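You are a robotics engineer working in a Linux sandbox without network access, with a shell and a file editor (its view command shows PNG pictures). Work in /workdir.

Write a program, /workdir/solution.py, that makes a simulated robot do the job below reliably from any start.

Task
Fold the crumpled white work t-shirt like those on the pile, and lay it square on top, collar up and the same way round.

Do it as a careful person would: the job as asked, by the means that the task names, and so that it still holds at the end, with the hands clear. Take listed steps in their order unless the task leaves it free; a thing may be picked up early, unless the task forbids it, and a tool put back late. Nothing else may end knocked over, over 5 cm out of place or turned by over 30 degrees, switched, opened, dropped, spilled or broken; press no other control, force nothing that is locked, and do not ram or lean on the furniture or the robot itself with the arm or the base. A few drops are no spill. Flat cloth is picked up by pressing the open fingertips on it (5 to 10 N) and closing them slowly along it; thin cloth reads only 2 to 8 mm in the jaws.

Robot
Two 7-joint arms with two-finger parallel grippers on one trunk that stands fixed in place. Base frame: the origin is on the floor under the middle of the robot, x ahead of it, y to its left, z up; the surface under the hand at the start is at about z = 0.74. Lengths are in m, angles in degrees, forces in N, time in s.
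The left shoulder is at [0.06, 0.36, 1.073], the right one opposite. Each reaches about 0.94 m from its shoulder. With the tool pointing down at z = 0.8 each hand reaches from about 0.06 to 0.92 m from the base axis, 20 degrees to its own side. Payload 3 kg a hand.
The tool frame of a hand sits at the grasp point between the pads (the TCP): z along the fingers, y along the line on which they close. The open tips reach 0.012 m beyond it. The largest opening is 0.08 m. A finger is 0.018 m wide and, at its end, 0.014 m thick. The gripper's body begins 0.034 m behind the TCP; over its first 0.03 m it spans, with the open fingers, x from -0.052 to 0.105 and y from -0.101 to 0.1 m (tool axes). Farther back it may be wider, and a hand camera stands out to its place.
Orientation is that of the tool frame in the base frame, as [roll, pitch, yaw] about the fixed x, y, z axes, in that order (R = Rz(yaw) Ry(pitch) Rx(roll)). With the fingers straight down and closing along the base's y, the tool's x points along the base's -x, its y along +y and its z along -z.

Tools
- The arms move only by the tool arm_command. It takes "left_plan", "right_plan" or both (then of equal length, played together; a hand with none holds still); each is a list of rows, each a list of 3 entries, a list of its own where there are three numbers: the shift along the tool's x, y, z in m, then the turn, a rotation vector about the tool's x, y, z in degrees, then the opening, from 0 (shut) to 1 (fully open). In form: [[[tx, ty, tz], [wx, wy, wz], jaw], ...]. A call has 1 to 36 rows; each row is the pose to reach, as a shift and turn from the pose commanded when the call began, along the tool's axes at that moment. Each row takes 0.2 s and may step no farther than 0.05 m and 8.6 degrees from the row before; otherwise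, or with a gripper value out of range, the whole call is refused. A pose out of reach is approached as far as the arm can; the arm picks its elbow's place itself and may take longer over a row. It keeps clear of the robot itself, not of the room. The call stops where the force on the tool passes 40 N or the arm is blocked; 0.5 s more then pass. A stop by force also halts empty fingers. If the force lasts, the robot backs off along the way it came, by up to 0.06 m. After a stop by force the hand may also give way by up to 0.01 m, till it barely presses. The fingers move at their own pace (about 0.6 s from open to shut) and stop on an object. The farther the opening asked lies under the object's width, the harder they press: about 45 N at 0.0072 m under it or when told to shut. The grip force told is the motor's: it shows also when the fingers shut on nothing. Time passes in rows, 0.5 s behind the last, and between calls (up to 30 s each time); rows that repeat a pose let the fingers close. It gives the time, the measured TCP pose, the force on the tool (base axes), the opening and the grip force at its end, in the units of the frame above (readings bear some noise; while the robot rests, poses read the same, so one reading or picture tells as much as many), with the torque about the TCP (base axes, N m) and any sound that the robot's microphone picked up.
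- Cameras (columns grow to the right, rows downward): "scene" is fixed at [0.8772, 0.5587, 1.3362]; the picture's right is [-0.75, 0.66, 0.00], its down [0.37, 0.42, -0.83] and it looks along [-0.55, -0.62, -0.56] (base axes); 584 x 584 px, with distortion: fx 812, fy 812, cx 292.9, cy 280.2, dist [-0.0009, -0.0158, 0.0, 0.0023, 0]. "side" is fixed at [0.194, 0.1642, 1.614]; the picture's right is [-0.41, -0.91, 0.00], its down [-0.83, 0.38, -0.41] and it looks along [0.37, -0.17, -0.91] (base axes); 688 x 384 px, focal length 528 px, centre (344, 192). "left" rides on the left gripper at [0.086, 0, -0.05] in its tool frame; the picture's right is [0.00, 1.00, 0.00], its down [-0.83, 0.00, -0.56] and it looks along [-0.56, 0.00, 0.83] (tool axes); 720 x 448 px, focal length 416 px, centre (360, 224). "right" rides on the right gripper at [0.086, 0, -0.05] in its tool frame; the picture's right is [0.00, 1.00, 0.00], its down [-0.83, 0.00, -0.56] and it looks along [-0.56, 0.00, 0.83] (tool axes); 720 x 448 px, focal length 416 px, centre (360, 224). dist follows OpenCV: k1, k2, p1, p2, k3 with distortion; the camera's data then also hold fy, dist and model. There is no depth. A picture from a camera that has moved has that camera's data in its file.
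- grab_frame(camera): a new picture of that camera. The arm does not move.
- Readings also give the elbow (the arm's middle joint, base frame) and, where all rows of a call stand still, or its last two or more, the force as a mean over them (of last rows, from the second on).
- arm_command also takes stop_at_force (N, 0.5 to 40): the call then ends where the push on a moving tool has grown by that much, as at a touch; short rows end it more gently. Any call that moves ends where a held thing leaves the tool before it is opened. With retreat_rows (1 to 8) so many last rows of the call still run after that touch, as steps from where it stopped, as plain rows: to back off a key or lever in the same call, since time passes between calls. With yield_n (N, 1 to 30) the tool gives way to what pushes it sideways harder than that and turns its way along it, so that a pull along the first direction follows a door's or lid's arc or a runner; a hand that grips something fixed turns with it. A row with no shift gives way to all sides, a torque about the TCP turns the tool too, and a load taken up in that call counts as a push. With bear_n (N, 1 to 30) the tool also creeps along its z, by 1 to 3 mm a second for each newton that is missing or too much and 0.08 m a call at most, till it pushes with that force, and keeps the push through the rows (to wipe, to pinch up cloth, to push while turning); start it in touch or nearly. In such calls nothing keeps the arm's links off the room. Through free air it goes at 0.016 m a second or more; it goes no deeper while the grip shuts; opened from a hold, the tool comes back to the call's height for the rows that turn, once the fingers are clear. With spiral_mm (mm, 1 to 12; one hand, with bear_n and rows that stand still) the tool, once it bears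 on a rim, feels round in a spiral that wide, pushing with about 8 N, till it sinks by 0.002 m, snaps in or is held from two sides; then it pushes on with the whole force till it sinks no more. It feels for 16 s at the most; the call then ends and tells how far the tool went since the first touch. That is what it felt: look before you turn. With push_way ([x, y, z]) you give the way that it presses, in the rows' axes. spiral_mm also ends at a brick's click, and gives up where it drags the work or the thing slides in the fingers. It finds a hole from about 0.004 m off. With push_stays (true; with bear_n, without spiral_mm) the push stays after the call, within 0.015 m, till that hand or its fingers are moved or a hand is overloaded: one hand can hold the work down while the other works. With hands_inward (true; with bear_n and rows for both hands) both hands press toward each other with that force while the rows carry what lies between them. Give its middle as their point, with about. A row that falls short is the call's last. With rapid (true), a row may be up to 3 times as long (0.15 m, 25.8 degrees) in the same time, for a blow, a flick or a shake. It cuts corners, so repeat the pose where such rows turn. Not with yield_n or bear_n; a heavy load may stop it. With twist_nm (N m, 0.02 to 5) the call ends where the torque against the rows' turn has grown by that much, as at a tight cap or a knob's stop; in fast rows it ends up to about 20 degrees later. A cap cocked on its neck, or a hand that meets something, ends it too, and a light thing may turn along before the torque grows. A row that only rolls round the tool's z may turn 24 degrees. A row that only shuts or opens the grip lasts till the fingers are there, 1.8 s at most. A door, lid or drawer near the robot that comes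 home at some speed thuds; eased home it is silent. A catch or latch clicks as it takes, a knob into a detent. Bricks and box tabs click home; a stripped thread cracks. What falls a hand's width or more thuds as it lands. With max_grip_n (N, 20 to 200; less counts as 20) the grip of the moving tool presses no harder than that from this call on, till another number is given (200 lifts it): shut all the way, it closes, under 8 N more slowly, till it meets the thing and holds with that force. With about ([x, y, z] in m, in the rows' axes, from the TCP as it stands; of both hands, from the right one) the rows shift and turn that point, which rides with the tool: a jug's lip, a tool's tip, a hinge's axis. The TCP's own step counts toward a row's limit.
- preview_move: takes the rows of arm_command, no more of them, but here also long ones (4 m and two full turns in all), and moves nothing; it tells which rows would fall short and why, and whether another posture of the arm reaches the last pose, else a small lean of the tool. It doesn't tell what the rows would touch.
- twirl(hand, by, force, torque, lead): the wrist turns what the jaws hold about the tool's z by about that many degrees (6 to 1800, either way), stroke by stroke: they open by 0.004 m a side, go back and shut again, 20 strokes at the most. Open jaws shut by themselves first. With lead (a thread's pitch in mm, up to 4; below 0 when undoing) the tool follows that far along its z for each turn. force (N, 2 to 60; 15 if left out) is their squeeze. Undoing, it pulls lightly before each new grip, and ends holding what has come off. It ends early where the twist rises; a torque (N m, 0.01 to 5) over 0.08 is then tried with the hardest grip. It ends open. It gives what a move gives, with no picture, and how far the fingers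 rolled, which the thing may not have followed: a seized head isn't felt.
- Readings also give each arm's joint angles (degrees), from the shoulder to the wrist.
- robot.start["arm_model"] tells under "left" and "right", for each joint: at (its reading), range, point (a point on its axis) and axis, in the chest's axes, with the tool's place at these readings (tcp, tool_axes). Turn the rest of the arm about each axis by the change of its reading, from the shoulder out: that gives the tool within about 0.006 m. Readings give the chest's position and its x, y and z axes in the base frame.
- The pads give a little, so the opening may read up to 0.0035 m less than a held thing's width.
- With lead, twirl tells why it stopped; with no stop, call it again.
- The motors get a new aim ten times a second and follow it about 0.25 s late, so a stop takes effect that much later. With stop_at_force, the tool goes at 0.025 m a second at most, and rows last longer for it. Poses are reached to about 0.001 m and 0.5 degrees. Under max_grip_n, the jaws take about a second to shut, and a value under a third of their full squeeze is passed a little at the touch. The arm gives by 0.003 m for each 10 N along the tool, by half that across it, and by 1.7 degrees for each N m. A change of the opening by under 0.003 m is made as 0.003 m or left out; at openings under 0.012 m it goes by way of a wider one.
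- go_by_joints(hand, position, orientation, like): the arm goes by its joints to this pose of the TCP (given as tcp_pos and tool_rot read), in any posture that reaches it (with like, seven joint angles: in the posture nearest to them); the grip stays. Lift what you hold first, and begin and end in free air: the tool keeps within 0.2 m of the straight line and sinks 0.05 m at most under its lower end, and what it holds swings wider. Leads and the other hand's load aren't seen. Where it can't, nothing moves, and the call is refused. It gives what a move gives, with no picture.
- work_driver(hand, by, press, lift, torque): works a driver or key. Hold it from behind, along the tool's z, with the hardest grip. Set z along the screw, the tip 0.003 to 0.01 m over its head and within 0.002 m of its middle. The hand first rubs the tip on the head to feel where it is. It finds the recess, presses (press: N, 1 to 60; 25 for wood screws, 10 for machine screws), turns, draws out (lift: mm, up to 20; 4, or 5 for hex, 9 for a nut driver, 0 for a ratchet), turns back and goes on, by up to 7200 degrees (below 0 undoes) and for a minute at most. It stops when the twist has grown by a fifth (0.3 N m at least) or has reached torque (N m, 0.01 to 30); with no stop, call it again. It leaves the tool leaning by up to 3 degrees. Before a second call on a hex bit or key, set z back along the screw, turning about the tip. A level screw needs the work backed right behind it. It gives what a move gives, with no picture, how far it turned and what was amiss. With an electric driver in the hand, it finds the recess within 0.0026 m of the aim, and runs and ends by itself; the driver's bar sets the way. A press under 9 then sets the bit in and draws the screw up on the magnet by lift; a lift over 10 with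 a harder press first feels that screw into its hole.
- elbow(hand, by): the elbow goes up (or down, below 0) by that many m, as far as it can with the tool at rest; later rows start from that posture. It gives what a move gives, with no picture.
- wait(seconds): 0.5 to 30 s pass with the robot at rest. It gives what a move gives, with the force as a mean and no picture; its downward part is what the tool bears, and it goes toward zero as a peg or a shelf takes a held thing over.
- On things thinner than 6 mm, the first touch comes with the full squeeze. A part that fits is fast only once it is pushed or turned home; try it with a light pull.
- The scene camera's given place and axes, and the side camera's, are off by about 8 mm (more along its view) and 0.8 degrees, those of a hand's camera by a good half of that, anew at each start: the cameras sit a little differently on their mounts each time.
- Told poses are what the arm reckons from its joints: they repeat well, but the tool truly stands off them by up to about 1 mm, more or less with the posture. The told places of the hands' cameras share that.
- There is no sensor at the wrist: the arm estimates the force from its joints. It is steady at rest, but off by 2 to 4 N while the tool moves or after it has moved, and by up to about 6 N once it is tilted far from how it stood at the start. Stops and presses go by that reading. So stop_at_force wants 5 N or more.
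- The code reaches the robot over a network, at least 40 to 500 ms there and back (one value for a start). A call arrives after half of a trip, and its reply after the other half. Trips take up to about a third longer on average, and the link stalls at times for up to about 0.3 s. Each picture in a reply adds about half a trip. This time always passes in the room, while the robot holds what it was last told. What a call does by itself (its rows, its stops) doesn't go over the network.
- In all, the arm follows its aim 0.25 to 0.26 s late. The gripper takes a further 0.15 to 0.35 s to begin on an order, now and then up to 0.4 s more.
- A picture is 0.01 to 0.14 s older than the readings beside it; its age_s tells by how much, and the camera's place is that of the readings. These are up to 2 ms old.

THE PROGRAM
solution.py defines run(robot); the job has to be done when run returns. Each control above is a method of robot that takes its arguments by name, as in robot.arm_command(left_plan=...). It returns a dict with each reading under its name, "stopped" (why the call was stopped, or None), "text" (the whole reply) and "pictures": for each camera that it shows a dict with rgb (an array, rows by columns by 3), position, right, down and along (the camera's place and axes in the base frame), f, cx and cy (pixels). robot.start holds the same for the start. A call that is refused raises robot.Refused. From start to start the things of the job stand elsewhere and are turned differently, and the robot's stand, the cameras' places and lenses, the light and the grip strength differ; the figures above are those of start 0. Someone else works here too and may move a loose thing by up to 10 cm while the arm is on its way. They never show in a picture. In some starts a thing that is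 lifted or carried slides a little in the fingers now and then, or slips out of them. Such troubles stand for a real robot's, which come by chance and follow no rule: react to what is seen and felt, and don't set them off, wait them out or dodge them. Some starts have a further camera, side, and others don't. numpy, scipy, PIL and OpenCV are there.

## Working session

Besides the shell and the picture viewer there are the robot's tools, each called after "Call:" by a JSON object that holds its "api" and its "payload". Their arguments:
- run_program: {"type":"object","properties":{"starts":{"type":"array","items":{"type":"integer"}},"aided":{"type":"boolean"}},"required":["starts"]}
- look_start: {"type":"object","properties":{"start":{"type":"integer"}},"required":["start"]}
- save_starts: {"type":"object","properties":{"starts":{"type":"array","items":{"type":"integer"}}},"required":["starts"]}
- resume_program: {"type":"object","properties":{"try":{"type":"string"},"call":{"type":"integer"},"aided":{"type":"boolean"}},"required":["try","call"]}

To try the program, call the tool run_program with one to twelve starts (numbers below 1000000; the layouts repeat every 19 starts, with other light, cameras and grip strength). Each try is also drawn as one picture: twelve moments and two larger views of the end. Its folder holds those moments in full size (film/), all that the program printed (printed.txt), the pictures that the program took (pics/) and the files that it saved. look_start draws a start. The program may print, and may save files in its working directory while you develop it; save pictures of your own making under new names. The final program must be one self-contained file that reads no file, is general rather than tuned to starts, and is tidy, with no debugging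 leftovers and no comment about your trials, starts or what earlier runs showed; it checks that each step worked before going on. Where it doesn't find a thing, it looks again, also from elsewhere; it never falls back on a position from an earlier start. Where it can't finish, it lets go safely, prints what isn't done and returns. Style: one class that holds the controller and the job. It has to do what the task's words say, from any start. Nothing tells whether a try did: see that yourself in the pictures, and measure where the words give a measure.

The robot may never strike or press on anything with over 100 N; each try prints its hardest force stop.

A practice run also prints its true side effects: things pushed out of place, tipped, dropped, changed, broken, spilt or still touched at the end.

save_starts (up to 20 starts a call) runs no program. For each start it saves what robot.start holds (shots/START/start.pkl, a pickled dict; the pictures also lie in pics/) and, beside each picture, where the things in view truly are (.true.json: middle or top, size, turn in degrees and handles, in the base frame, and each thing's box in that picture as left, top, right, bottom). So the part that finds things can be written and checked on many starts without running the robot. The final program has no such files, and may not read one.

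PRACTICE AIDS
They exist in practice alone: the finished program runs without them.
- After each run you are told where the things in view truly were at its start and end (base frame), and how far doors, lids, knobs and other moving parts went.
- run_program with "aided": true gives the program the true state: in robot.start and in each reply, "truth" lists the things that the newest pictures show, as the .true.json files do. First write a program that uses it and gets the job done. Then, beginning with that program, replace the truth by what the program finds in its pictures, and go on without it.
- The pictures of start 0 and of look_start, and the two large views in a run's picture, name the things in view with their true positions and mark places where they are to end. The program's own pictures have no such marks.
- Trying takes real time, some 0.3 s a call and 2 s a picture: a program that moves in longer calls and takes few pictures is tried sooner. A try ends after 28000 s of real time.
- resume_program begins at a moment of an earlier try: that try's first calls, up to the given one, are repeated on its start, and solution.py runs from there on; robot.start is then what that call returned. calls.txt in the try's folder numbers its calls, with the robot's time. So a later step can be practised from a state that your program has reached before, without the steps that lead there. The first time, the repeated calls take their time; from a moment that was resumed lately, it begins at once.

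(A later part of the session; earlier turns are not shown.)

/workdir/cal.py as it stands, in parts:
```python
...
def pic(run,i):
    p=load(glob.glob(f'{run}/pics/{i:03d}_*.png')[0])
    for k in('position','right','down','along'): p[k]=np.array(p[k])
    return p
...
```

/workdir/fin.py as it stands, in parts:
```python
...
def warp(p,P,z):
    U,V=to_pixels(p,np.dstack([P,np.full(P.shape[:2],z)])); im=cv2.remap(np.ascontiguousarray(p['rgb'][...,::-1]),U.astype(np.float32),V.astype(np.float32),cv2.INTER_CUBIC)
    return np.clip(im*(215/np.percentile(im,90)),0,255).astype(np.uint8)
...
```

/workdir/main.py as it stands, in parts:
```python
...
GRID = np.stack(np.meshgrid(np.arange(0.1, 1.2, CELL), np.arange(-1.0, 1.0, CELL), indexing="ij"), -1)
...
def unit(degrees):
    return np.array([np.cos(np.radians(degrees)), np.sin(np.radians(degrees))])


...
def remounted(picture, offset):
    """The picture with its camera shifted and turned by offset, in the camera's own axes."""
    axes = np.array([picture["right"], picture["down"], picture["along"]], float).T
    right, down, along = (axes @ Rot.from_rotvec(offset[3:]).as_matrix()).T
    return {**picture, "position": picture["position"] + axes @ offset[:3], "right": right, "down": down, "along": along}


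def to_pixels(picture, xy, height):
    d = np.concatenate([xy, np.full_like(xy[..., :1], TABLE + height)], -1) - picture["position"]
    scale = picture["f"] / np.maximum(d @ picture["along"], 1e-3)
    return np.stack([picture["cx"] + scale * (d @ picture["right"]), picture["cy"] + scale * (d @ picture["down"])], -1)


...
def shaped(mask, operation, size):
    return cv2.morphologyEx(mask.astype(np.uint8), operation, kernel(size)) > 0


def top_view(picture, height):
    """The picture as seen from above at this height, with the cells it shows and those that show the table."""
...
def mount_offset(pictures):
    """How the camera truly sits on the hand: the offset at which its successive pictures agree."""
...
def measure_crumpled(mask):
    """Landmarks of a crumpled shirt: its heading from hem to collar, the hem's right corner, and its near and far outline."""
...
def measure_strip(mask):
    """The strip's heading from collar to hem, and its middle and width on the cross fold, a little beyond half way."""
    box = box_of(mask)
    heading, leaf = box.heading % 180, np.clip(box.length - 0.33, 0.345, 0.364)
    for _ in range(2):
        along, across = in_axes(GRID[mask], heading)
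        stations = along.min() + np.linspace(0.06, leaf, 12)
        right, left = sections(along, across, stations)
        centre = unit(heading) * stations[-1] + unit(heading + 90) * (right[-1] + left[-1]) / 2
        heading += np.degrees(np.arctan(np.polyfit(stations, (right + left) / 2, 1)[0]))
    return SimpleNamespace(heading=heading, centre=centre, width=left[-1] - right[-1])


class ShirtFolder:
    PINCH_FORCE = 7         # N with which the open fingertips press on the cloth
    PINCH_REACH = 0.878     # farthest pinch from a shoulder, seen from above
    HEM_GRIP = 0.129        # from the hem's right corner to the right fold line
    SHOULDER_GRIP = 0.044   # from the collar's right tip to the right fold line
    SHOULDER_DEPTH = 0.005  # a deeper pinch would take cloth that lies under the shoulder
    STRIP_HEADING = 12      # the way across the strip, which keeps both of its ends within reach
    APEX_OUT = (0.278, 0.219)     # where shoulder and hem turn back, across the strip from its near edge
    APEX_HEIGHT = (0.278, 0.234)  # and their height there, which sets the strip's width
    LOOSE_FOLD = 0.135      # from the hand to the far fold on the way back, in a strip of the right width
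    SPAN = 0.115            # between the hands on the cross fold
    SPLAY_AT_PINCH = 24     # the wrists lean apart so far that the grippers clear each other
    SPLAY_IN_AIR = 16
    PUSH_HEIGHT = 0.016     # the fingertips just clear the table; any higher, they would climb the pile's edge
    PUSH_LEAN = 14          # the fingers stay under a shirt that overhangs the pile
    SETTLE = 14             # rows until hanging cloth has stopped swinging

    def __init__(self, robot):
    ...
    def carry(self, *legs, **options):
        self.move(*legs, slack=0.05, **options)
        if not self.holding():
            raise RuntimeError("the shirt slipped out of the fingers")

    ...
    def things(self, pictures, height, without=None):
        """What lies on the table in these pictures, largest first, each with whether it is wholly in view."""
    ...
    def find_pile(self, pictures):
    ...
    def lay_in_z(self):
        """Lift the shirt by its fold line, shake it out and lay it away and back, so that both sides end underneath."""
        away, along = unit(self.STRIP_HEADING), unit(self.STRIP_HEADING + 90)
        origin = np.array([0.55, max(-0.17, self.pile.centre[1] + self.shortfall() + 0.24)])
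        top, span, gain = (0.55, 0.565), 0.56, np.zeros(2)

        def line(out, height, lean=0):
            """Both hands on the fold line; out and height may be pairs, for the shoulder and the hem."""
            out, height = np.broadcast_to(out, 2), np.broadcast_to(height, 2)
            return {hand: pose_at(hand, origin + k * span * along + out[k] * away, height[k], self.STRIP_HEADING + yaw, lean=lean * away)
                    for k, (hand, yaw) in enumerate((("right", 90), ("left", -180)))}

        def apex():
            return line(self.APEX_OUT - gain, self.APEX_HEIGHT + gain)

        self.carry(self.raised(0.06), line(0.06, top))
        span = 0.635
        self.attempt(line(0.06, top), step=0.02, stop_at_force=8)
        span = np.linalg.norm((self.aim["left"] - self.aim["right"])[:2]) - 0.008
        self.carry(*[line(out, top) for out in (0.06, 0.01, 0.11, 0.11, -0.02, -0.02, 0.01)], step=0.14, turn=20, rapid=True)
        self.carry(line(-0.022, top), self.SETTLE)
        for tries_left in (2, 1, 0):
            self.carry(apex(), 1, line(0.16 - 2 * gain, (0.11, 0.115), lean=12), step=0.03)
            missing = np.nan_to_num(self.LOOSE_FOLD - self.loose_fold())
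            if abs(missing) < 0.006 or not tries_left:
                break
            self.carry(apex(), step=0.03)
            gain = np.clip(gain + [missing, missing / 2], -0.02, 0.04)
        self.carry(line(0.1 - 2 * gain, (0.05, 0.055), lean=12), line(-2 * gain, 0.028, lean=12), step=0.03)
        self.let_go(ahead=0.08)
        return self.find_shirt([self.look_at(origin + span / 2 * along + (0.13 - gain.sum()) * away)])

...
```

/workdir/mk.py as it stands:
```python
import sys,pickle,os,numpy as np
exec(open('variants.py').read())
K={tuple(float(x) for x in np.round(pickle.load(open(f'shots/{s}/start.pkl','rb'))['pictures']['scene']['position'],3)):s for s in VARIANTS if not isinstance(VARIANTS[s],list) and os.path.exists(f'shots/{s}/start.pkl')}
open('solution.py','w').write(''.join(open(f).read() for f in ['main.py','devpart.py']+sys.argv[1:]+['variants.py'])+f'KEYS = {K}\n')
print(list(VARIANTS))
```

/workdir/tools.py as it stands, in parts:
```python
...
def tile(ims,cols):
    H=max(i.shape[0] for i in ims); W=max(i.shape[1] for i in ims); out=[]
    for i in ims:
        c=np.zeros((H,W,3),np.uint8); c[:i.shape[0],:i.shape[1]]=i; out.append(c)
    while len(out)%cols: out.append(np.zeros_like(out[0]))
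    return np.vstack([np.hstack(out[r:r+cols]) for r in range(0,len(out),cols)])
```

View /workdir/v/o.jpg

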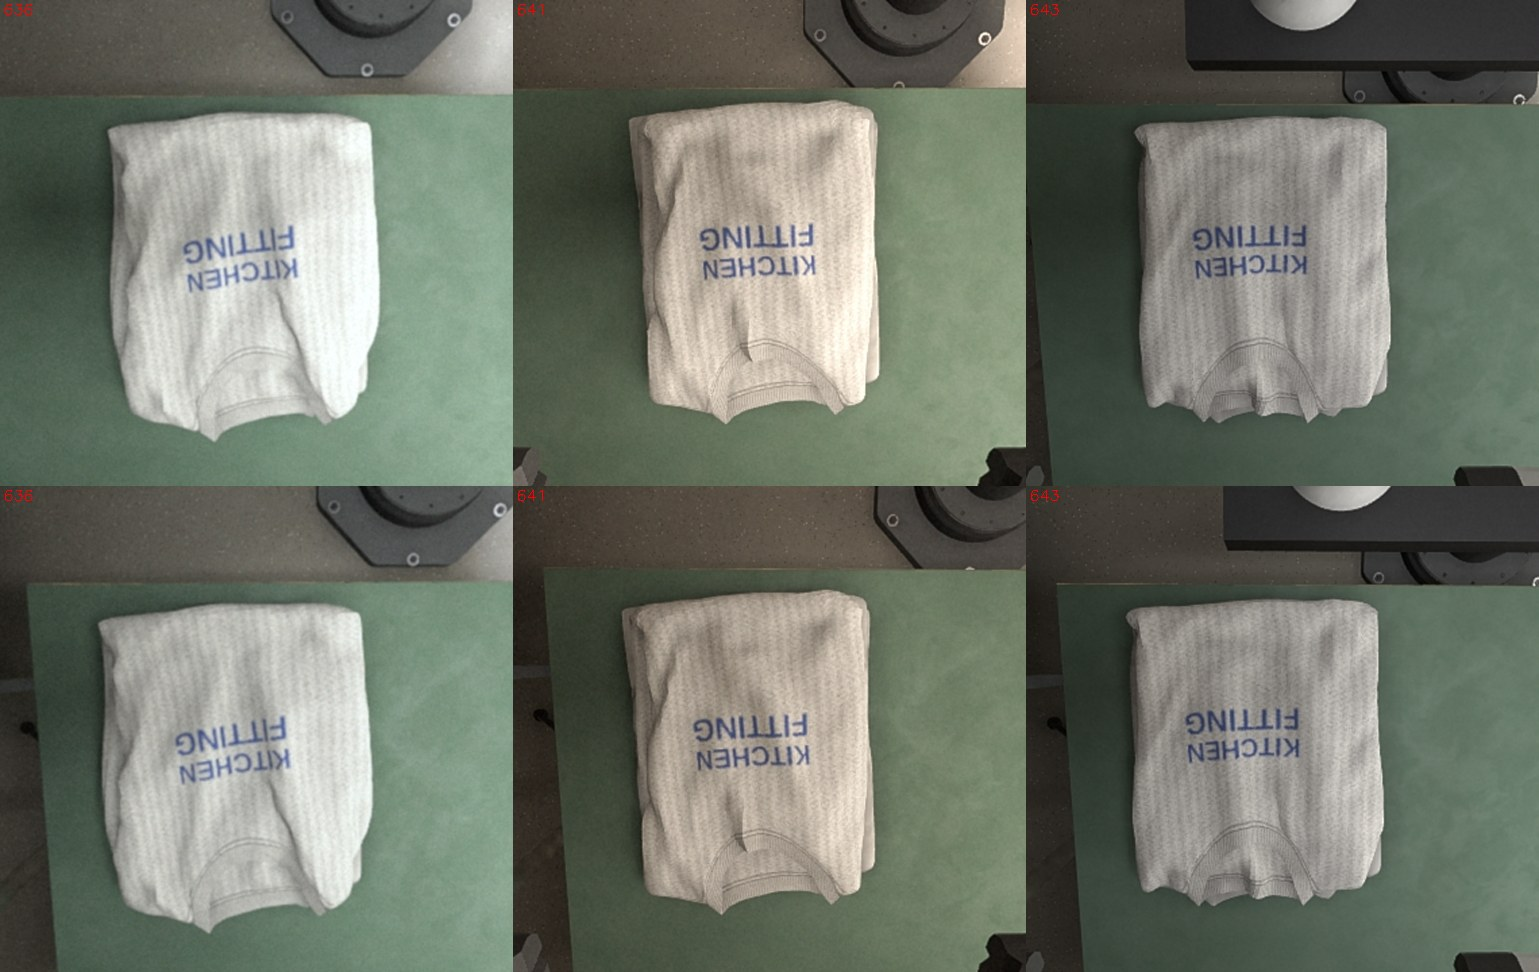

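```bash
cd /workdir && python - <<'E'
import glob,cv2,numpy as np,tools,main as M
from cal import pic
from fin2 import warp
class R: start={h+k:v for h in M.HANDS for k,v in (('_grip_width',.08),('_tcp_pos',[0,0,0]),('_tool_rot',[180,0,180]))}
def P(run,i): p=pic(run,i); p['position']=np.array(p['position']); return p
ims=[]
for s in(629,637):
    run=f'runs/053_start{s}'; r=sorted(int(p.split('/')[-1][:3]) for p in glob.glob(f'{run}/pics/*_right.png') if '/000_' not in p)
    off=M.mount_offset([P(run,i) for i in r[:3]]); G=[M.remounted(P(run,i),off) for i in r[:3]]
    d=M.ShirtFolder(R); m=d.things(G,0.005)[0][0]; sh=M.measure_crumpled(m); c=sh.hem(0.129,0.017); u=M.unit(sh.heading); v=M.unit(sh.heading+90); res=0.0006
    a,b=np.meshgrid(np.arange(0.14,-0.04,-res),np.arange(0.2,-0.17,-res),indexing='ij'); im=warp(G[1],c+a[...,None]*u+b[...,None]*v,0.745)
    for k in(-1,1): cv2.rectangle(im,(int((0.2+k*0.022)/res),int((0.14-0.009)/res)),(int((0.2+k*0.036)/res),int((0.14+0.009)/res)),(0,0,255),1)
    ims.append(im)
cv2.imwrite('v/o.jpg',tools.tile(ims,2),[1,88])
E
```

```text
(no output)
```

View /workdir/v/o.jpg

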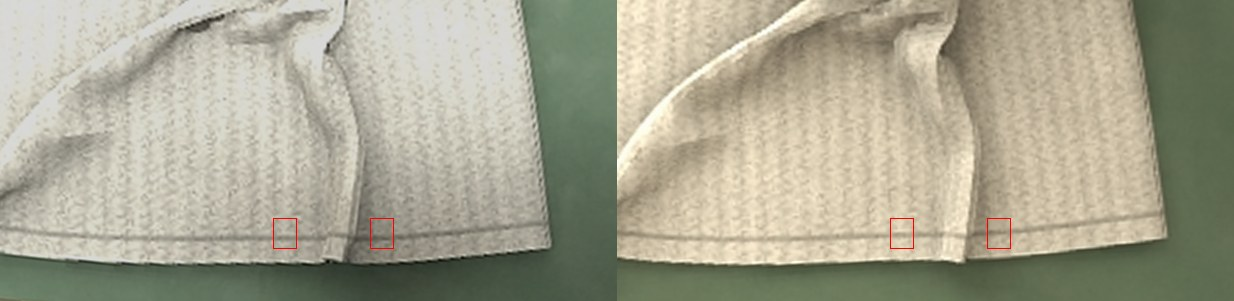

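```bash
cd /workdir && python - <<'E'
s=open('main.py').read()
def rep(a,b):
    global s
    assert s.count(a)==1,a; s=s.replace(a,b)
rep('HEM_GRIP = 0.129 ','HEM_GRIP = 0.121 ')
rep('LOOSE_FOLD = 0.135 ','LOOSE_FOLD = 0.132 ')
rep('0.345, 0.364)','0.345, 0.368)')
rep('top, span, gain = (0.55, 0.565), 0.56, np.zeros(2)','top, span, gain = (0.55, 0.565), 0.56, np.array([0.006, 0.012])')
rep('''        for tries_left in (2, 1, 0):
            self.carry(apex(), 1,''','''        for lay in range(3):
            self.carry(apex(), 1,''')
rep('if abs(missing) < 0.006 or not tries_left:','if lay == 2 or (lay == 1 and abs(missing) < 0.006):')
rep('''so that both sides end underneath."""
        away''','''so that both sides end underneath.

        Halfway back the strip's width is measured. The top layer is then lifted and laid anew, wider by what it lacked.
        """
        away''')
open('main.py','w').write(s)
E
diff dev/main_053.py main.py; python mk.py && python mock2.py 0 2>&1 | tail -4; cp main.py solution.py
```

```text
257c257
<     heading, leaf = box.heading % 180, np.clip(box.length - 0.33, 0.345, 0.364)
---
>     heading, leaf = box.heading % 180, np.clip(box.length - 0.33, 0.345, 0.368)
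270c270
<     HEM_GRIP = 0.129        # from the hem's right corner to the right fold line
---
>     HEM_GRIP = 0.121        # from the hem's right corner to the right fold line
276c276
<     LOOSE_FOLD = 0.135      # from the hand to the far fold on the way back, in a strip of the right width
---
>     LOOSE_FOLD = 0.132      # from the hand to the far fold on the way back, in a strip of the right width
519c519,522
<         """Lift the shirt by its fold line, shake it out and lay it away and back, so that both sides end underneath."""
---
>         """Lift the shirt by its fold line, shake it out and lay it away and back, so that both sides end underneath.
> 
>         Halfway back the strip's width is measured. The top layer is then lifted and laid anew, wider by what it lacked.
>         """
522c525
<         top, span, gain = (0.55, 0.565), 0.56, np.zeros(2)
---
>         top, span, gain = (0.55, 0.565), 0.56, np.array([0.006, 0.012])
539c542
<         for tries_left in (2, 1, 0):
---
>         for lay in range(3):
542c545
<             if abs(missing) < 0.006 or not tries_left:
---
>             if lay == 2 or (lay == 1 and abs(missing) < 0.006):
[]
   pushed to [ 0.469 -0.401]
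   OUTLINE [-0.171  0.163 -0.136  0.126  0.173  0.134]
Done: leaving the pile in its place.
   time 91 pics 15 gap 0.304
```

Call:
{"api": "run_program", "payload": {"starts": [646,647,650,651,653,654,656,657,659,661,662,664]}}

```text
start 646: the program ran to its end; ended at 130 s after 53 calls; force stops 0; side effects: none; picture: runs/054_start646/film.png
truly, at the start (base frame, m): white work t-shirt middle [0.578, 0.126, 0.752], its own corners (two of the hem, then the upper outer ends) [[0.347, 0.365, 0.742], [0.322, -0.059, 0.742], [0.681, -0.19, 0.757], [0.73, 0.374, 0.741]], the middle of its top edge [0.73, 0.104, 0.745], 55% lying open; folded white t-shirt middle [0.469, -0.394, 0.769], turned -89.0 degrees; folded white t-shirt middle [0.486, -0.389, 0.749], turned -91.0 degrees
truly, at the end (base frame, m): white work t-shirt middle [0.453, -0.409, 0.793], its own corners (two of the hem, then the upper outer ends) [[0.606, -0.33, 0.789], [0.569, -0.45, 0.786], [0.568, -0.368, 0.797], [0.543, -0.387, 0.788]], the middle of its top edge [0.631, -0.406, 0.781], 28% lying open
Done: laying the shirt neatly on the pile.
Done: leaving the pile in its place.

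start 647: the program ran to its end; ended at 129 s after 55 calls; force stops 0; side effects: none; picture: runs/054_start647/film.png
truly, at the start (base frame, m): white work t-shirt middle [0.666, 0.025, 0.752], its own corners (two of the hem, then the upper outer ends) [[0.43, 0.259, 0.742], [0.413, -0.166, 0.742], [0.774, -0.291, 0.757], [0.813, 0.275, 0.741]], the middle of its top edge [0.819, 0.006, 0.745], 55% lying open; folded white t-shirt middle [0.569, -0.494, 0.769], turned -89.0 degrees; folded white t-shirt middle [0.586, -0.489, 0.749], turned -91.0 degrees
truly, at the end (base frame, m): white work t-shirt middle [0.565, -0.497, 0.794], its own corners (two of the hem, then the upper outer ends) [[0.692, -0.406, 0.789], [0.688, -0.536, 0.794], [0.686, -0.469, 0.784], [0.636, -0.442, 0.789]], the middle of its top edge [0.741, -0.467, 0.781], 29% lying open
Done: laying the shirt neatly on the pile.
Done: leaving the pile in its place.

start 650: the program ran to its end; ended at 125 s after 53 calls; force stops 0; side effects: none; picture: runs/054_start650/film.png
truly, at the start (base frame, m): white work t-shirt middle [0.546, -0.019, 0.752], its own corners (two of the hem, then the upper outer ends) [[0.286, 0.188, 0.742], [0.315, -0.236, 0.742], [0.688, -0.32, 0.757], [0.664, 0.246, 0.741]], the middle of its top edge [0.699, -0.021, 0.745], 55% lying open; folded white t-shirt middle [0.469, -0.544, 0.769], turned -89.0 degrees; folded white t-shirt middle [0.486, -0.539, 0.749], turned -91.0 degrees
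truly, at the end (base frame, m): white work t-shirt middle [0.45, -0.554, 0.794], its own corners (two of the hem, then the upper outer ends) [[0.578, -0.511, 0.794], [0.566, -0.568, 0.786], [0.564, -0.495, 0.803], [0.522, -0.49, 0.788]], the middle of its top edge [0.637, -0.528, 0.781], 27% lying open
Done: laying the shirt neatly on the pile.
Done: leaving the pile in its place.

start 651: the program ran to its end; ended at 127 s after 53 calls; force stops 0; side effects: none; picture: runs/054_start651/film.png
truly, at the start (base frame, m): white work t-shirt middle [0.555, 0.088, 0.752], its own corners (two of the hem, then the upper outer ends) [[0.28, 0.275, 0.742], [0.34, -0.145, 0.742], [0.718, -0.202, 0.757], [0.653, 0.361, 0.741]], the middle of its top edge [0.707, 0.097, 0.745], 55% lying open; folded white t-shirt middle [0.469, -0.444, 0.769], turned -89.0 degrees; folded white t-shirt middle [0.486, -0.439, 0.749], turned -91.0 degrees
truly, at the end (base frame, m): white work t-shirt middle [0.451, -0.454, 0.793], its own corners (two of the hem, then the upper outer ends) [[0.616, -0.379, 0.783], [0.57, -0.479, 0.788], [0.561, -0.412, 0.793], [0.525, -0.432, 0.785]], the middle of its top edge [0.634, -0.426, 0.781], 28% lying open
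Done: laying the shirt neatly on the pile.
Done: leaving the pile in its place.

start 653: the program ran to its end; ended at 135 s after 56 calls; force stops 0; side effects: none; picture: runs/054_start653/film.png
truly, at the start (base frame, m): white work t-shirt middle [0.649, 0.069, 0.752], its own corners (two of the hem, then the upper outer ends) [[0.398, 0.289, 0.742], [0.407, -0.136, 0.742], [0.776, -0.239, 0.757], [0.78, 0.328, 0.741]], the middle of its top edge [0.802, 0.059, 0.746], 55% lying open; folded white t-shirt middle [0.569, -0.444, 0.769], turned -89.0 degrees; folded white t-shirt middle [0.586, -0.439, 0.749], turned -91.0 degrees
truly, at the end (base frame, m): white work t-shirt middle [0.558, -0.444, 0.793], its own corners (two of the hem, then the upper outer ends) [[0.698, -0.369, 0.783], [0.684, -0.504, 0.788], [0.67, -0.398, 0.804], [0.633, -0.416, 0.791]], the middle of its top edge [0.733, -0.407, 0.789], 28% lying open
Done: laying the shirt neatly on the pile.
Done: leaving the pile in its place.

start 654: the program ran to its end; ended at 136 s after 56 calls; force stops 0; side effects: none; picture: runs/054_start654/film.png
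truly, at the start (base frame, m): white work t-shirt middle [0.659, 0.081, 0.752], its own corners (two of the hem, then the upper outer ends) [[0.405, 0.296, 0.742], [0.422, -0.128, 0.742], [0.792, -0.224, 0.757], [0.785, 0.343, 0.741]], the middle of its top edge [0.812, 0.074, 0.745], 55% lying open; folded white t-shirt middle [0.569, -0.444, 0.769], turned -89.0 degrees; folded white t-shirt middle [0.586, -0.439, 0.749], turned -91.0 degrees
truly, at the end (base frame, m): white work t-shirt middle [0.56, -0.451, 0.793], its own corners (two of the hem, then the upper outer ends) [[0.683, -0.387, 0.805], [0.696, -0.5, 0.788], [0.673, -0.421, 0.787], [0.632, -0.383, 0.796]], the middle of its top edge [0.738, -0.433, 0.781], 28% lying open
Done: laying the shirt neatly on the pile.
Done: leaving the pile in its place.

start 656: the program ran to its end; ended at 126 s after 53 calls; force stops 0; side effects: none; picture: runs/054_start656/film.png
truly, at the start (base frame, m): white work t-shirt middle [0.537, 0.046, 0.752], its own corners (two of the hem, then the upper outer ends) [[0.305, 0.284, 0.742], [0.28, -0.139, 0.742], [0.639, -0.271, 0.757], [0.688, 0.294, 0.741]], the middle of its top edge [0.689, 0.025, 0.745], 55% lying open; folded white t-shirt middle [0.419, -0.494, 0.769], turned -89.0 degrees; folded white t-shirt middle [0.436, -0.489, 0.749], turned -91.0 degrees
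truly, at the end (base frame, m): white work t-shirt middle [0.4, -0.495, 0.792], its own corners (two of the hem, then the upper outer ends) [[0.525, -0.421, 0.783], [0.515, -0.54, 0.785], [0.523, -0.456, 0.789], [0.487, -0.439, 0.791]], the middle of its top edge [0.586, -0.479, 0.781], 28% lying open
Done: laying the shirt neatly on the pile.
Done: leaving the pile in its place.

start 657: the program ran to its end; ended at 122 s after 53 calls; force stops 0; side effects: none; picture: runs/054_start657/film.png
truly, at the start (base frame, m): white work t-shirt middle [0.535, 0.09, 0.752], its own corners (two of the hem, then the upper outer ends) [[0.256, 0.272, 0.742], [0.325, -0.147, 0.742], [0.704, -0.197, 0.757], [0.628, 0.365, 0.741]], the middle of its top edge [0.688, 0.103, 0.746], 55% lying open; folded white t-shirt middle [0.419, -0.444, 0.769], turned -89.0 degrees; folded white t-shirt middle [0.436, -0.439, 0.749], turned -91.0 degrees
truly, at the end (base frame, m): white work t-shirt middle [0.396, -0.452, 0.793], its own corners (two of the hem, then the upper outer ends) [[0.524, -0.39, 0.783], [0.525, -0.508, 0.784], [0.507, -0.411, 0.794], [0.471, -0.399, 0.788]], the middle of its top edge [0.578, -0.446, 0.781], 28% lying open
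Done: laying the shirt neatly on the pile.
Done: leaving the pile in its place.

start 659: the program ran to its end; ended at 135 s after 56 calls; force stops 0; side effects: none; picture: runs/054_start659/film.png
truly, at the start (base frame, m): white work t-shirt middle [0.577, 0.044, 0.752], its own corners (two of the hem, then the upper outer ends) [[0.359, 0.297, 0.742], [0.309, -0.125, 0.742], [0.659, -0.278, 0.757], [0.742, 0.282, 0.741]], the middle of its top edge [0.727, 0.013, 0.746], 55% lying open; folded white t-shirt middle [0.469, -0.494, 0.769], turned -89.0 degrees; folded white t-shirt middle [0.486, -0.489, 0.749], turned -91.0 degrees
truly, at the end (base frame, m): white work t-shirt middle [0.454, -0.498, 0.793], its own corners (two of the hem, then the upper outer ends) [[0.592, -0.459, 0.783], [0.57, -0.548, 0.786], [0.569, -0.451, 0.797], [0.546, -0.463, 0.788]], the middle of its top edge [0.639, -0.469, 0.781], 27% lying open
Done: laying the shirt neatly on the pile.
Done: leaving the pile in its place.

start 661: the program ran to its end; ended at 134 s after 62 calls; force stops 1, the hardest at 40 N; side effects: none; picture: runs/054_start661/film.png
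truly, at the start (base frame, m): white work t-shirt middle [0.571, 0.104, 0.752], its own corners (two of the hem, then the upper outer ends) [[0.292, 0.285, 0.742], [0.361, -0.134, 0.742], [0.74, -0.182, 0.757], [0.663, 0.379, 0.741]], the middle of its top edge [0.724, 0.116, 0.746], 55% lying open; folded white t-shirt middle [0.469, -0.444, 0.769], turned -89.0 degrees; folded white t-shirt middle [0.486, -0.439, 0.749], turned -91.0 degrees
truly, at the end (base frame, m): white work t-shirt middle [0.444, -0.45, 0.795], its own corners (two of the hem, then the upper outer ends) [[0.576, -0.408, 0.782], [0.539, -0.455, 0.782], [0.555, -0.424, 0.788], [0.523, -0.397, 0.792]], the middle of its top edge [0.638, -0.422, 0.781], 29% lying open
Done: laying the shirt neatly on the pile.
Done: leaving the pile in its place.

start 662: the program ran to its end; ended at 136 s after 68 calls; force stops 0; side effects: none; picture: runs/054_start662/film.png
truly, at the start (base frame, m): white work t-shirt middle [0.532, 0.088, 0.752], its own corners (two of the hem, then the upper outer ends) [[0.263, 0.282, 0.742], [0.311, -0.139, 0.742], [0.687, -0.207, 0.757], [0.638, 0.357, 0.741]], the middle of its top edge [0.685, 0.092, 0.745], 55% lying open; folded white t-shirt middle [0.419, -0.444, 0.769], turned -89.0 degrees; folded white t-shirt middle [0.436, -0.439, 0.749], turned -91.0 degrees
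truly, at the end (base frame, m): white work t-shirt middle [0.632, 0.168, 0.787], its own corners (two of the hem, then the upper outer ends) [[0.651, 0.199, 0.741], [0.618, 0.19, 0.749], [0.692, 0.165, 0.758], [0.631, 0.192, 0.749]], the middle of its top edge [0.62, 0.145, 0.741], 12% lying open
Looking again: stopped in row 12 (left hand): the arm was blocked (arm near the other arm); the commanded pose is now the measured one.
Looking again: the shirt lies too bunched to find its shoulder and hem.
Not done: laying the shirt neatly on the pile (the shirt lies too bunched to find its shoulder and hem).
Done: leaving the pile in its place.

start 664: the program ran to its end; ended at 139 s after 64 calls; force stops 1, the hardest at 40 N; side effects: none; picture: runs/054_start664/film.png
truly, at the start (base frame, m): white work t-shirt middle [0.508, 0.079, 0.752], its own corners (two of the hem, then the upper outer ends) [[0.273, 0.315, 0.742], [0.252, -0.109, 0.742], [0.612, -0.238, 0.757], [0.657, 0.327, 0.741]], the middle of its top edge [0.66, 0.058, 0.746], 55% lying open; folded white t-shirt middle [0.419, -0.444, 0.769], turned -89.0 degrees; folded white t-shirt middle [0.436, -0.439, 0.749], turned -91.0 degrees
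truly, at the end (base frame, m): white work t-shirt middle [0.396, -0.444, 0.793], its own corners (two of the hem, then the upper outer ends) [[0.524, -0.368, 0.783], [0.512, -0.497, 0.788], [0.527, -0.428, 0.783], [0.47, -0.375, 0.8]], the middle of its top edge [0.576, -0.425, 0.781], 28% lying open
Looking again: stopped in row 4 (right hand): the force on the tool passed its limit at 40 N (the readings are from after the stop); the commanded pose is now the measured one.
Done: laying the shirt neatly on the pile.
Done: leaving the pile in its place.
```

```bash
cd /workdir; cp main.py dev/main_054.py; python ev.py 054 2>&1 | cut -c1-200; for s in 661 662 664; do echo == $s; awk '{printf "%s:%s%s ", $1,$2,($4=="arm_command"?"":"("substr($4,1,4)")")} NF>4{printf "[%s] ", $0}' runs/054_start$s/calls.txt; echo; done
```

```text
646 loose [0.129 0.132] head 101.6 L 0.698 [0.26  0.26  0.255 0.258 0.256 0.262] | along -0.192 0.180 across -0.160 0.139 size 0.373 x 0.299 tilt -2.2
647 loose [0.122 0.137] head 100.4 L 0.694 [0.261 0.272 0.275 0.275 0.267 0.23 ] | along -0.182 0.189 across -0.140 0.148 size 0.371 x 0.288 tilt 6.0
650 loose [0.171 0.13 ] head 103.5 L 0.697 [0.239 0.242 0.245 0.243 0.234 0.221] | along -0.195 0.183 across -0.143 0.138 size 0.378 x 0.281 tilt 1.8
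651 loose [0.119 0.134] head 100.2 L 0.700 [0.258 0.26  0.262 0.262 0.257 0.248] | along -0.188 0.184 across -0.150 0.142 size 0.371 x 0.292 tilt 2.5
653 loose [0.122 0.143 0.124] head 102.1 L 0.696 [0.257 0.265 0.262 0.266 0.275 0.279] | along -0.192 0.186 across -0.148 0.148 size 0.377 x 0.295 tilt 3.5
654 loose [0.125 0.138 0.129] head 102.1 L 0.704 [0.261 0.261 0.259 0.26  0.258 0.26 ] | along -0.184 0.185 across -0.158 0.141 size 0.369 x 0.299 tilt 0.2
656 loose [0.136 0.131] head 102.6 L 0.687 [0.249 0.259 0.257 0.257 0.265 0.266] | along -0.197 0.185 across -0.151 0.150 size 0.381 x 0.301 tilt 0.2
657 loose [0.123 0.128] head 100.2 L 0.693 [0.253 0.258 0.26  0.262 0.264 0.26 ] | along -0.194 0.177 across -0.159 0.137 size 0.371 x 0.296 tilt -4.2
659 loose [0.155 0.127 0.131] head 102.5 L 0.697 [0.223 0.228 0.238 0.24  0.238 0.233] | along -0.190 0.187 across -0.147 0.137 size 0.377 x 0.284 tilt -2.2
661 loose [0.151 0.124 0.14 ] head 103.5 L 0.681 [0.257 0.27  0.267 0.262 0.257 0.234] | along -0.198 0.184 across -0.149 0.148 size 0.382 x 0.297 tilt 2.3
662 loose [0.156 0.19  0.189] head 101.9 L 0.683 [0.245 0.249 0.252 0.24  0.234 0.231] | along -0.100 0.169 across -0.028 0.161 size 0.269 x 0.189 tilt 15.0
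664 loose [0.132 0.132] head 100.8 L 0.684 [0.257 0.271 0.271 0.269 0.271 0.274] | along -0.188 0.179 across -0.152 0.143 size 0.367 x 0.295 tilt -4.8
mean [ 0.137  0.251  0.258  0.259  0.258  0.256  0.25  -0.183  0.182 -0.14   0.144  0.366  0.285  1.5  ]
sd   [0.016 0.011 0.012 0.01  0.011 0.013 0.019 0.026 0.005 0.034 0.007 0.029 0.029 5.095]
== 661
1:2.2 2:2.4(grab) 3:4.1 4:4.3(grab) 5:8.0 6:8.1(grab) 7:11.8 8:12.0(grab) 9:12.3(grab) 10:15.0 11:23.2 12:24.6 13:29.2 14:32.9 15:35.7 16:39.4 17:44.7 18:44.9(grab) 19:47.4 20:49.9 21:50.1(grab) 22:52.4 23:54.9 24:55.0(grab) 25:57.4 26:59.6 27:61.8 28:61.9(grab) 29:64.4 30:64.6(grab) 31:67.0 32:68.5 33:70.0 34:72.7 35:75.2 36:75.4(grab) 37:78.0 38:79.5 39:82.5 40:84.4 41:86.2 42:86.4(grab) 43:89.4 44:89.6(grab) 45:90.0(grab) 46:91.9 47:96.7 48:98.3 49:101.4 50:109.3 51:110.4 52:115.5 53:117.8 54:119.9 55:122.5 56:122.7(grab) 57:125.9 58:127.3 59:129.7 60:131.5 61:133.2 62:133.4(grab) 
== 662
1:2.4 2:2.6(grab) 3:4.3 4:4.6(grab) 5:8.3 6:8.6(grab) 7:11.7 8:11.9(grab) 9:12.3(grab) 10:14.4 11:22.8 12:24.4 13:28.8 14:32.6 15:35.3 16:39.0 17:44.4 18:44.6(grab) 19:47.1 20:49.9 21:50.2(grab) 22:52.5 23:54.9 24:55.1(grab) 25:57.4 26:59.7 27:61.6 28:61.8(grab) 29:63.8 30:64.0(grab) 31:66.6 32:68.1 33:70.2 34:72.9 35:75.4 36:75.6(grab) 37:78.8 38:79.1(grab) 39:79.5(grab) 40:81.6 41:90.7 42:92.4 43:96.0 44:98.8 45:100.7 46:102.1 47:106.2 48:108.5(go_b) 49:110.1 50:110.3(grab) 51:113.2 52:113.4(grab) 53:114.8 54:115.7 55:116.6(go_b) 56:119.5 57:119.7(grab) 58:122.7 59:122.9(grab) 60:124.3 61:125.2 62:126.1(go_b) 63:128.6 64:130.2 65:132.1 66:134.0 67:135.8 68:136.0(grab) 
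== 664
1:1.6 2:1.9(grab) 3:4.1 4:4.3(grab) 5:7.9 6:8.0(grab) 7:11.7 8:11.9(grab) 9:12.1(grab) 10:14.7 11:18.8 12:20.4 13:25.4 14:29.1 15:31.7 16:35.4 17:40.7 18:40.9(grab) 19:43.5 20:46.2 21:46.3(grab) 22:48.6 23:51.6 24:54.2 25:54.4(grab) 26:56.9 27:57.1(grab) 28:59.4 29:61.2 30:64.3 31:67.2 32:70.2(go_b) 33:72.4 34:72.6(grab) 35:75.5 36:75.6(grab) 37:78.8 38:78.9(grab) 39:81.3 40:82.8 41:84.6 42:86.5 43:88.1 44:88.3(grab) 45:91.4 46:91.6(grab) 47:92.0(grab) 48:93.9 49:103.0 50:104.6 51:107.6 52:115.5 53:116.8 54:121.8 55:123.9 56:125.5 57:128.4 58:128.6(grab) 59:130.9 60:132.4 61:134.2 62:136.1 63:138.6 64:138.7(grab) 
```

View /workdir/runs/054_start662/film.png

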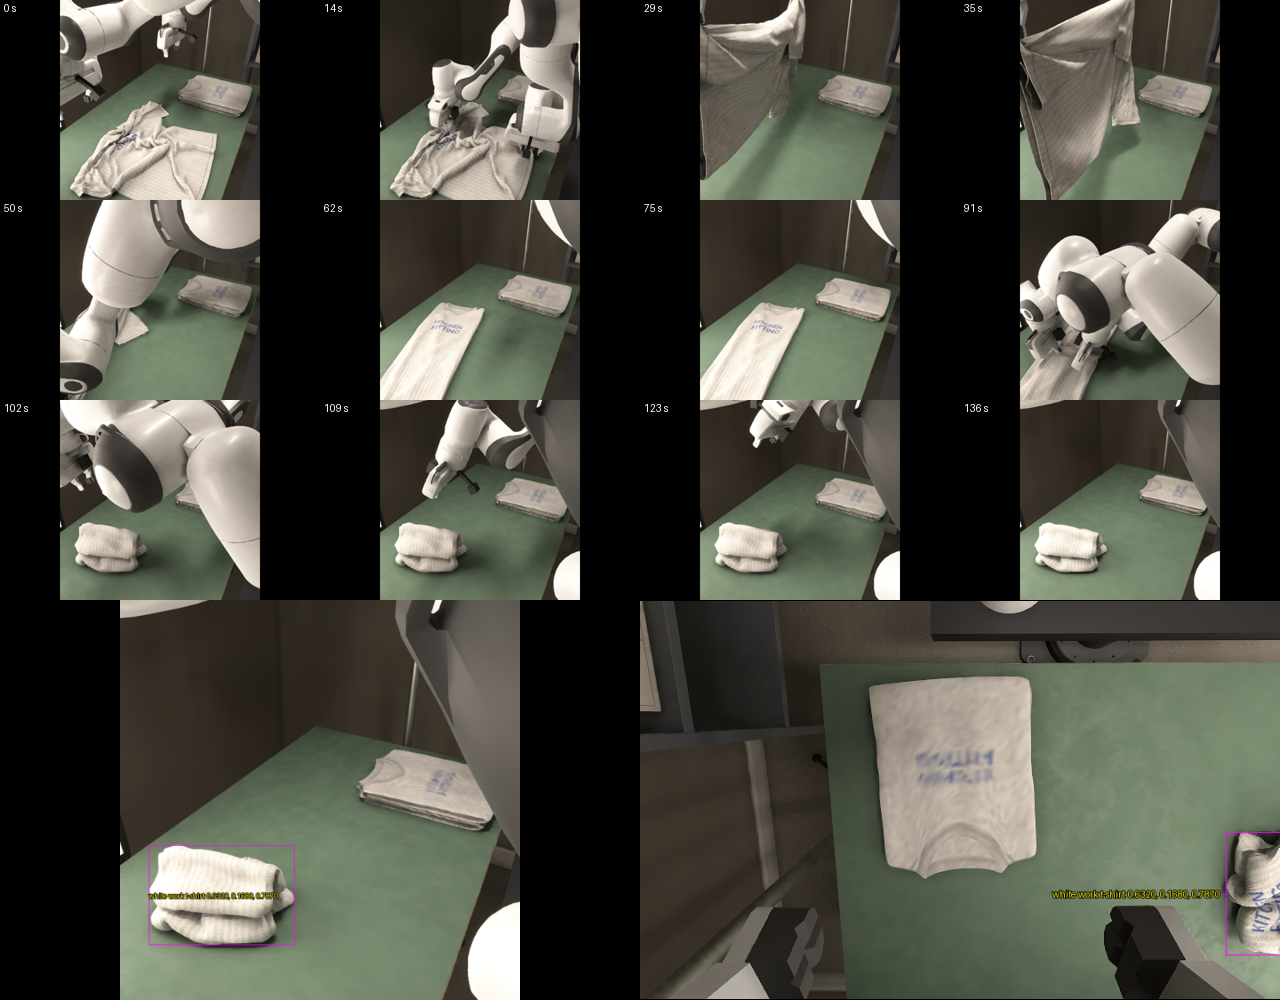

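View /workdir/v/f.jpg

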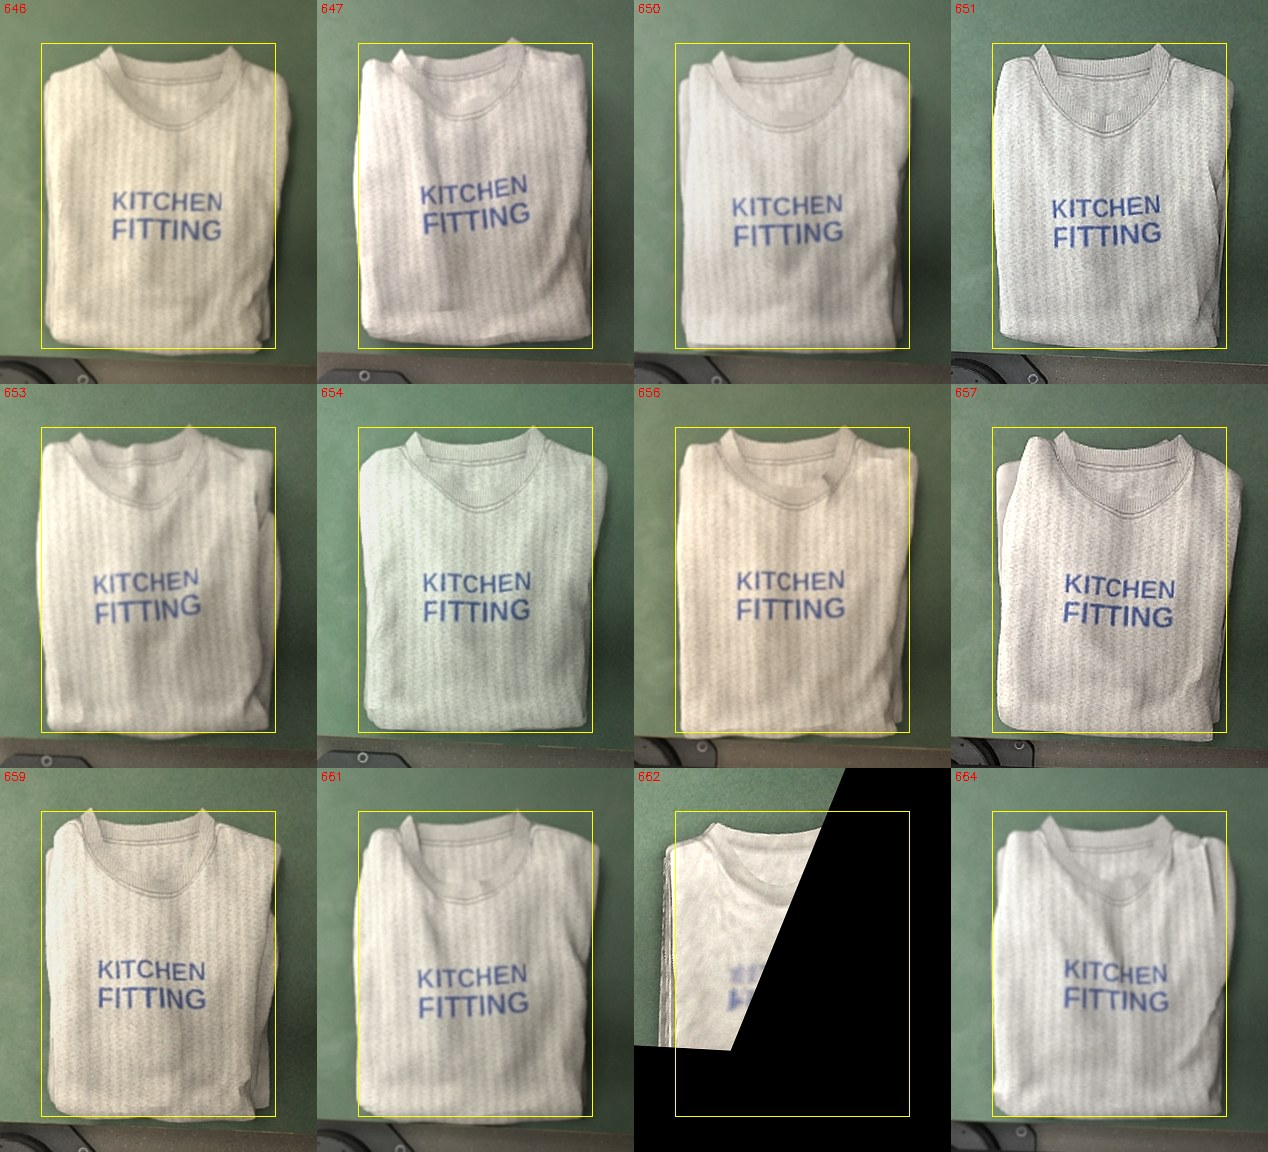

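```bash
cd /workdir && cat > dbg54.py <<'E'
import glob,cv2,numpy as np,tools,main as M
from cal import pic
class R: start={h+k:v for h in M.HANDS for k,v in (('_grip_width',.08),('_tcp_pos',[0,0,0]),('_tool_rot',[180,0,180]))}
def P(run,i): p=pic(run,i); p['position']=np.array(p['position']); return p
ims=[]
for s in(662,650,659,661,664):
    run=f'runs/054_start{s}'; r=sorted(int(p.split('/')[-1][:3]) for p in glob.glob(f'{run}/pics/*_right.png') if '/000_' not in p)
    off=M.mount_offset([P(run,i) for i in r[:3]]); G=lambda i:M.remounted(P(run,i),off)
    z={i:P(run,i)['position'][2] for i in r}; loose=[i for i in r if abs(z[i]-0.899)<0.006 and abs(P(run,i)['along'][1]-0.58)<0.05]
    if s!=664:
      for i in loose:
        p=G(i); v=M.top_view(p,0.015); im=p['rgb'][...,::-1].copy()
        px=M.to_pixels(p,M.GRID[M.shaped(v.seen&~v.green,cv2.MORPH_OPEN,0.01)&~M.shaped(M.shaped(v.seen&~v.green,cv2.MORPH_OPEN,0.01),cv2.MORPH_ERODE,0.005)],0.015).astype(int)
        for u,w in px: cv2.circle(im,(int(u),int(w)),1,(0,0,255),-1)
        im=cv2.resize(im,None,fx=0.55,fy=0.55,interpolation=cv2.INTER_AREA); cv2.putText(im,f'{s} {i}',(3,14),0,0.5,(0,255,255),1); ims.append(im)
    if s in(661,664):
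        d=M.ShirtFolder(R); d.things([G(i) for i in r[:3]],0.005)
        for i in r[r.index(loose[-1])+2:][:5]:
            d.look_at=lambda *a,**k:G(i)
            try: d.find_pile([G(i)]); print(s,i,d.pile.centre.round(4),round(d.pile.heading,1),round(d.pile.length,3),round(d.pile.width,3))
            except RuntimeError: print(s,i,'-')
cv2.imwrite('v/o.jpg',tools.tile(ims,4),[1,88])
E
python dbg54.py; grep -h "look_at" runs/048_start55[1347]/log.txt | sed 's/F=[^w]*//g' | awk -F'|' '{print $1,$2}' | cut -c1-170 | awk 'NR%3==0' | head -14
```

```text
661 39 [ 0.4626 -0.4454] 0.4 0.362 0.282
661 47 [ 0.4626 -0.4454] 0.4 0.362 0.282
661 55 [ 0.4579 -0.3734] 2.8 0.362 0.279
661 59 -
661 74 [ 0.4594 -0.3699] 0.7 0.396 0.291
664 36 [ 0.4147 -0.4415] 0.3 0.362 0.281
664 45 -
664 48 -
664 50 [ 0.4129 -0.4422] 0.3 0.362 0.28
664 58 [ 0.409  -0.4057] 1.9 0.361 0.279
[4.0] look_at<survey     l [0.621, 0.5976, 1.1395] w=0.0801 g=0.0 q=[-13, 9, -11, 97, 2, 74, -84] 
   pic 3 ('look_at<survey', 'right', np.float64(7.7)) 
[52.1] look_at<bring_pile_near     l [0.6189, 0.601, 1.1405] w=0.0801 g=0.0 q=[-16, 9, -7, 97, 1, 74, -84] 
   pic 9 ('look_at<bring_pile_near', 'right', np.float64(61.9)) 
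[112.6] look_at<outline_of_pile     l [0.6201, 0.6016, 1.1397] w=0.0798 g=0.0 q=[-14, 9, -11, 97, 2, 74, -85] 
   pic 1 ('look_at<survey', 'right', np.float64(2.3)) 
[8.8] look_at<survey     l [0.62, 0.6014, 1.1388] w=0.0801 g=0.1 q=[-6, 9, -19, 97, 3, 74, -86] 
   pic 7 ('look_at<lay_in_z', 'right', np.float64(56.0)) 
[70.8] look_at<bring_pile_near     l [0.6206, 0.5988, 1.1396] w=0.0801 g=0.1 q=[-32, 9, 10, 98, -2, 74, -82] 
   pic 12 ('look_at<outline_of_pile', 'right', np.float64(112.2)) 
[2.0] look_at<survey     l [0.6203, 0.5995, 1.1405] w=0.08 g=0.0 q=[-1, 10, -24, 97, 4, 74, -86] 
   pic 2 ('look_at<survey', 'right', np.float64(3.8)) 
[50.2] look_at<lay_in_z     l [0.6196, 0.5991, 1.1407] w=0.08 g=0.1 q=[-14, 8, -10, 98, 2, 74, -84] 
   pic 8 ('look_at<bring_pile_near', 'right', np.float64(52.7)) 
```

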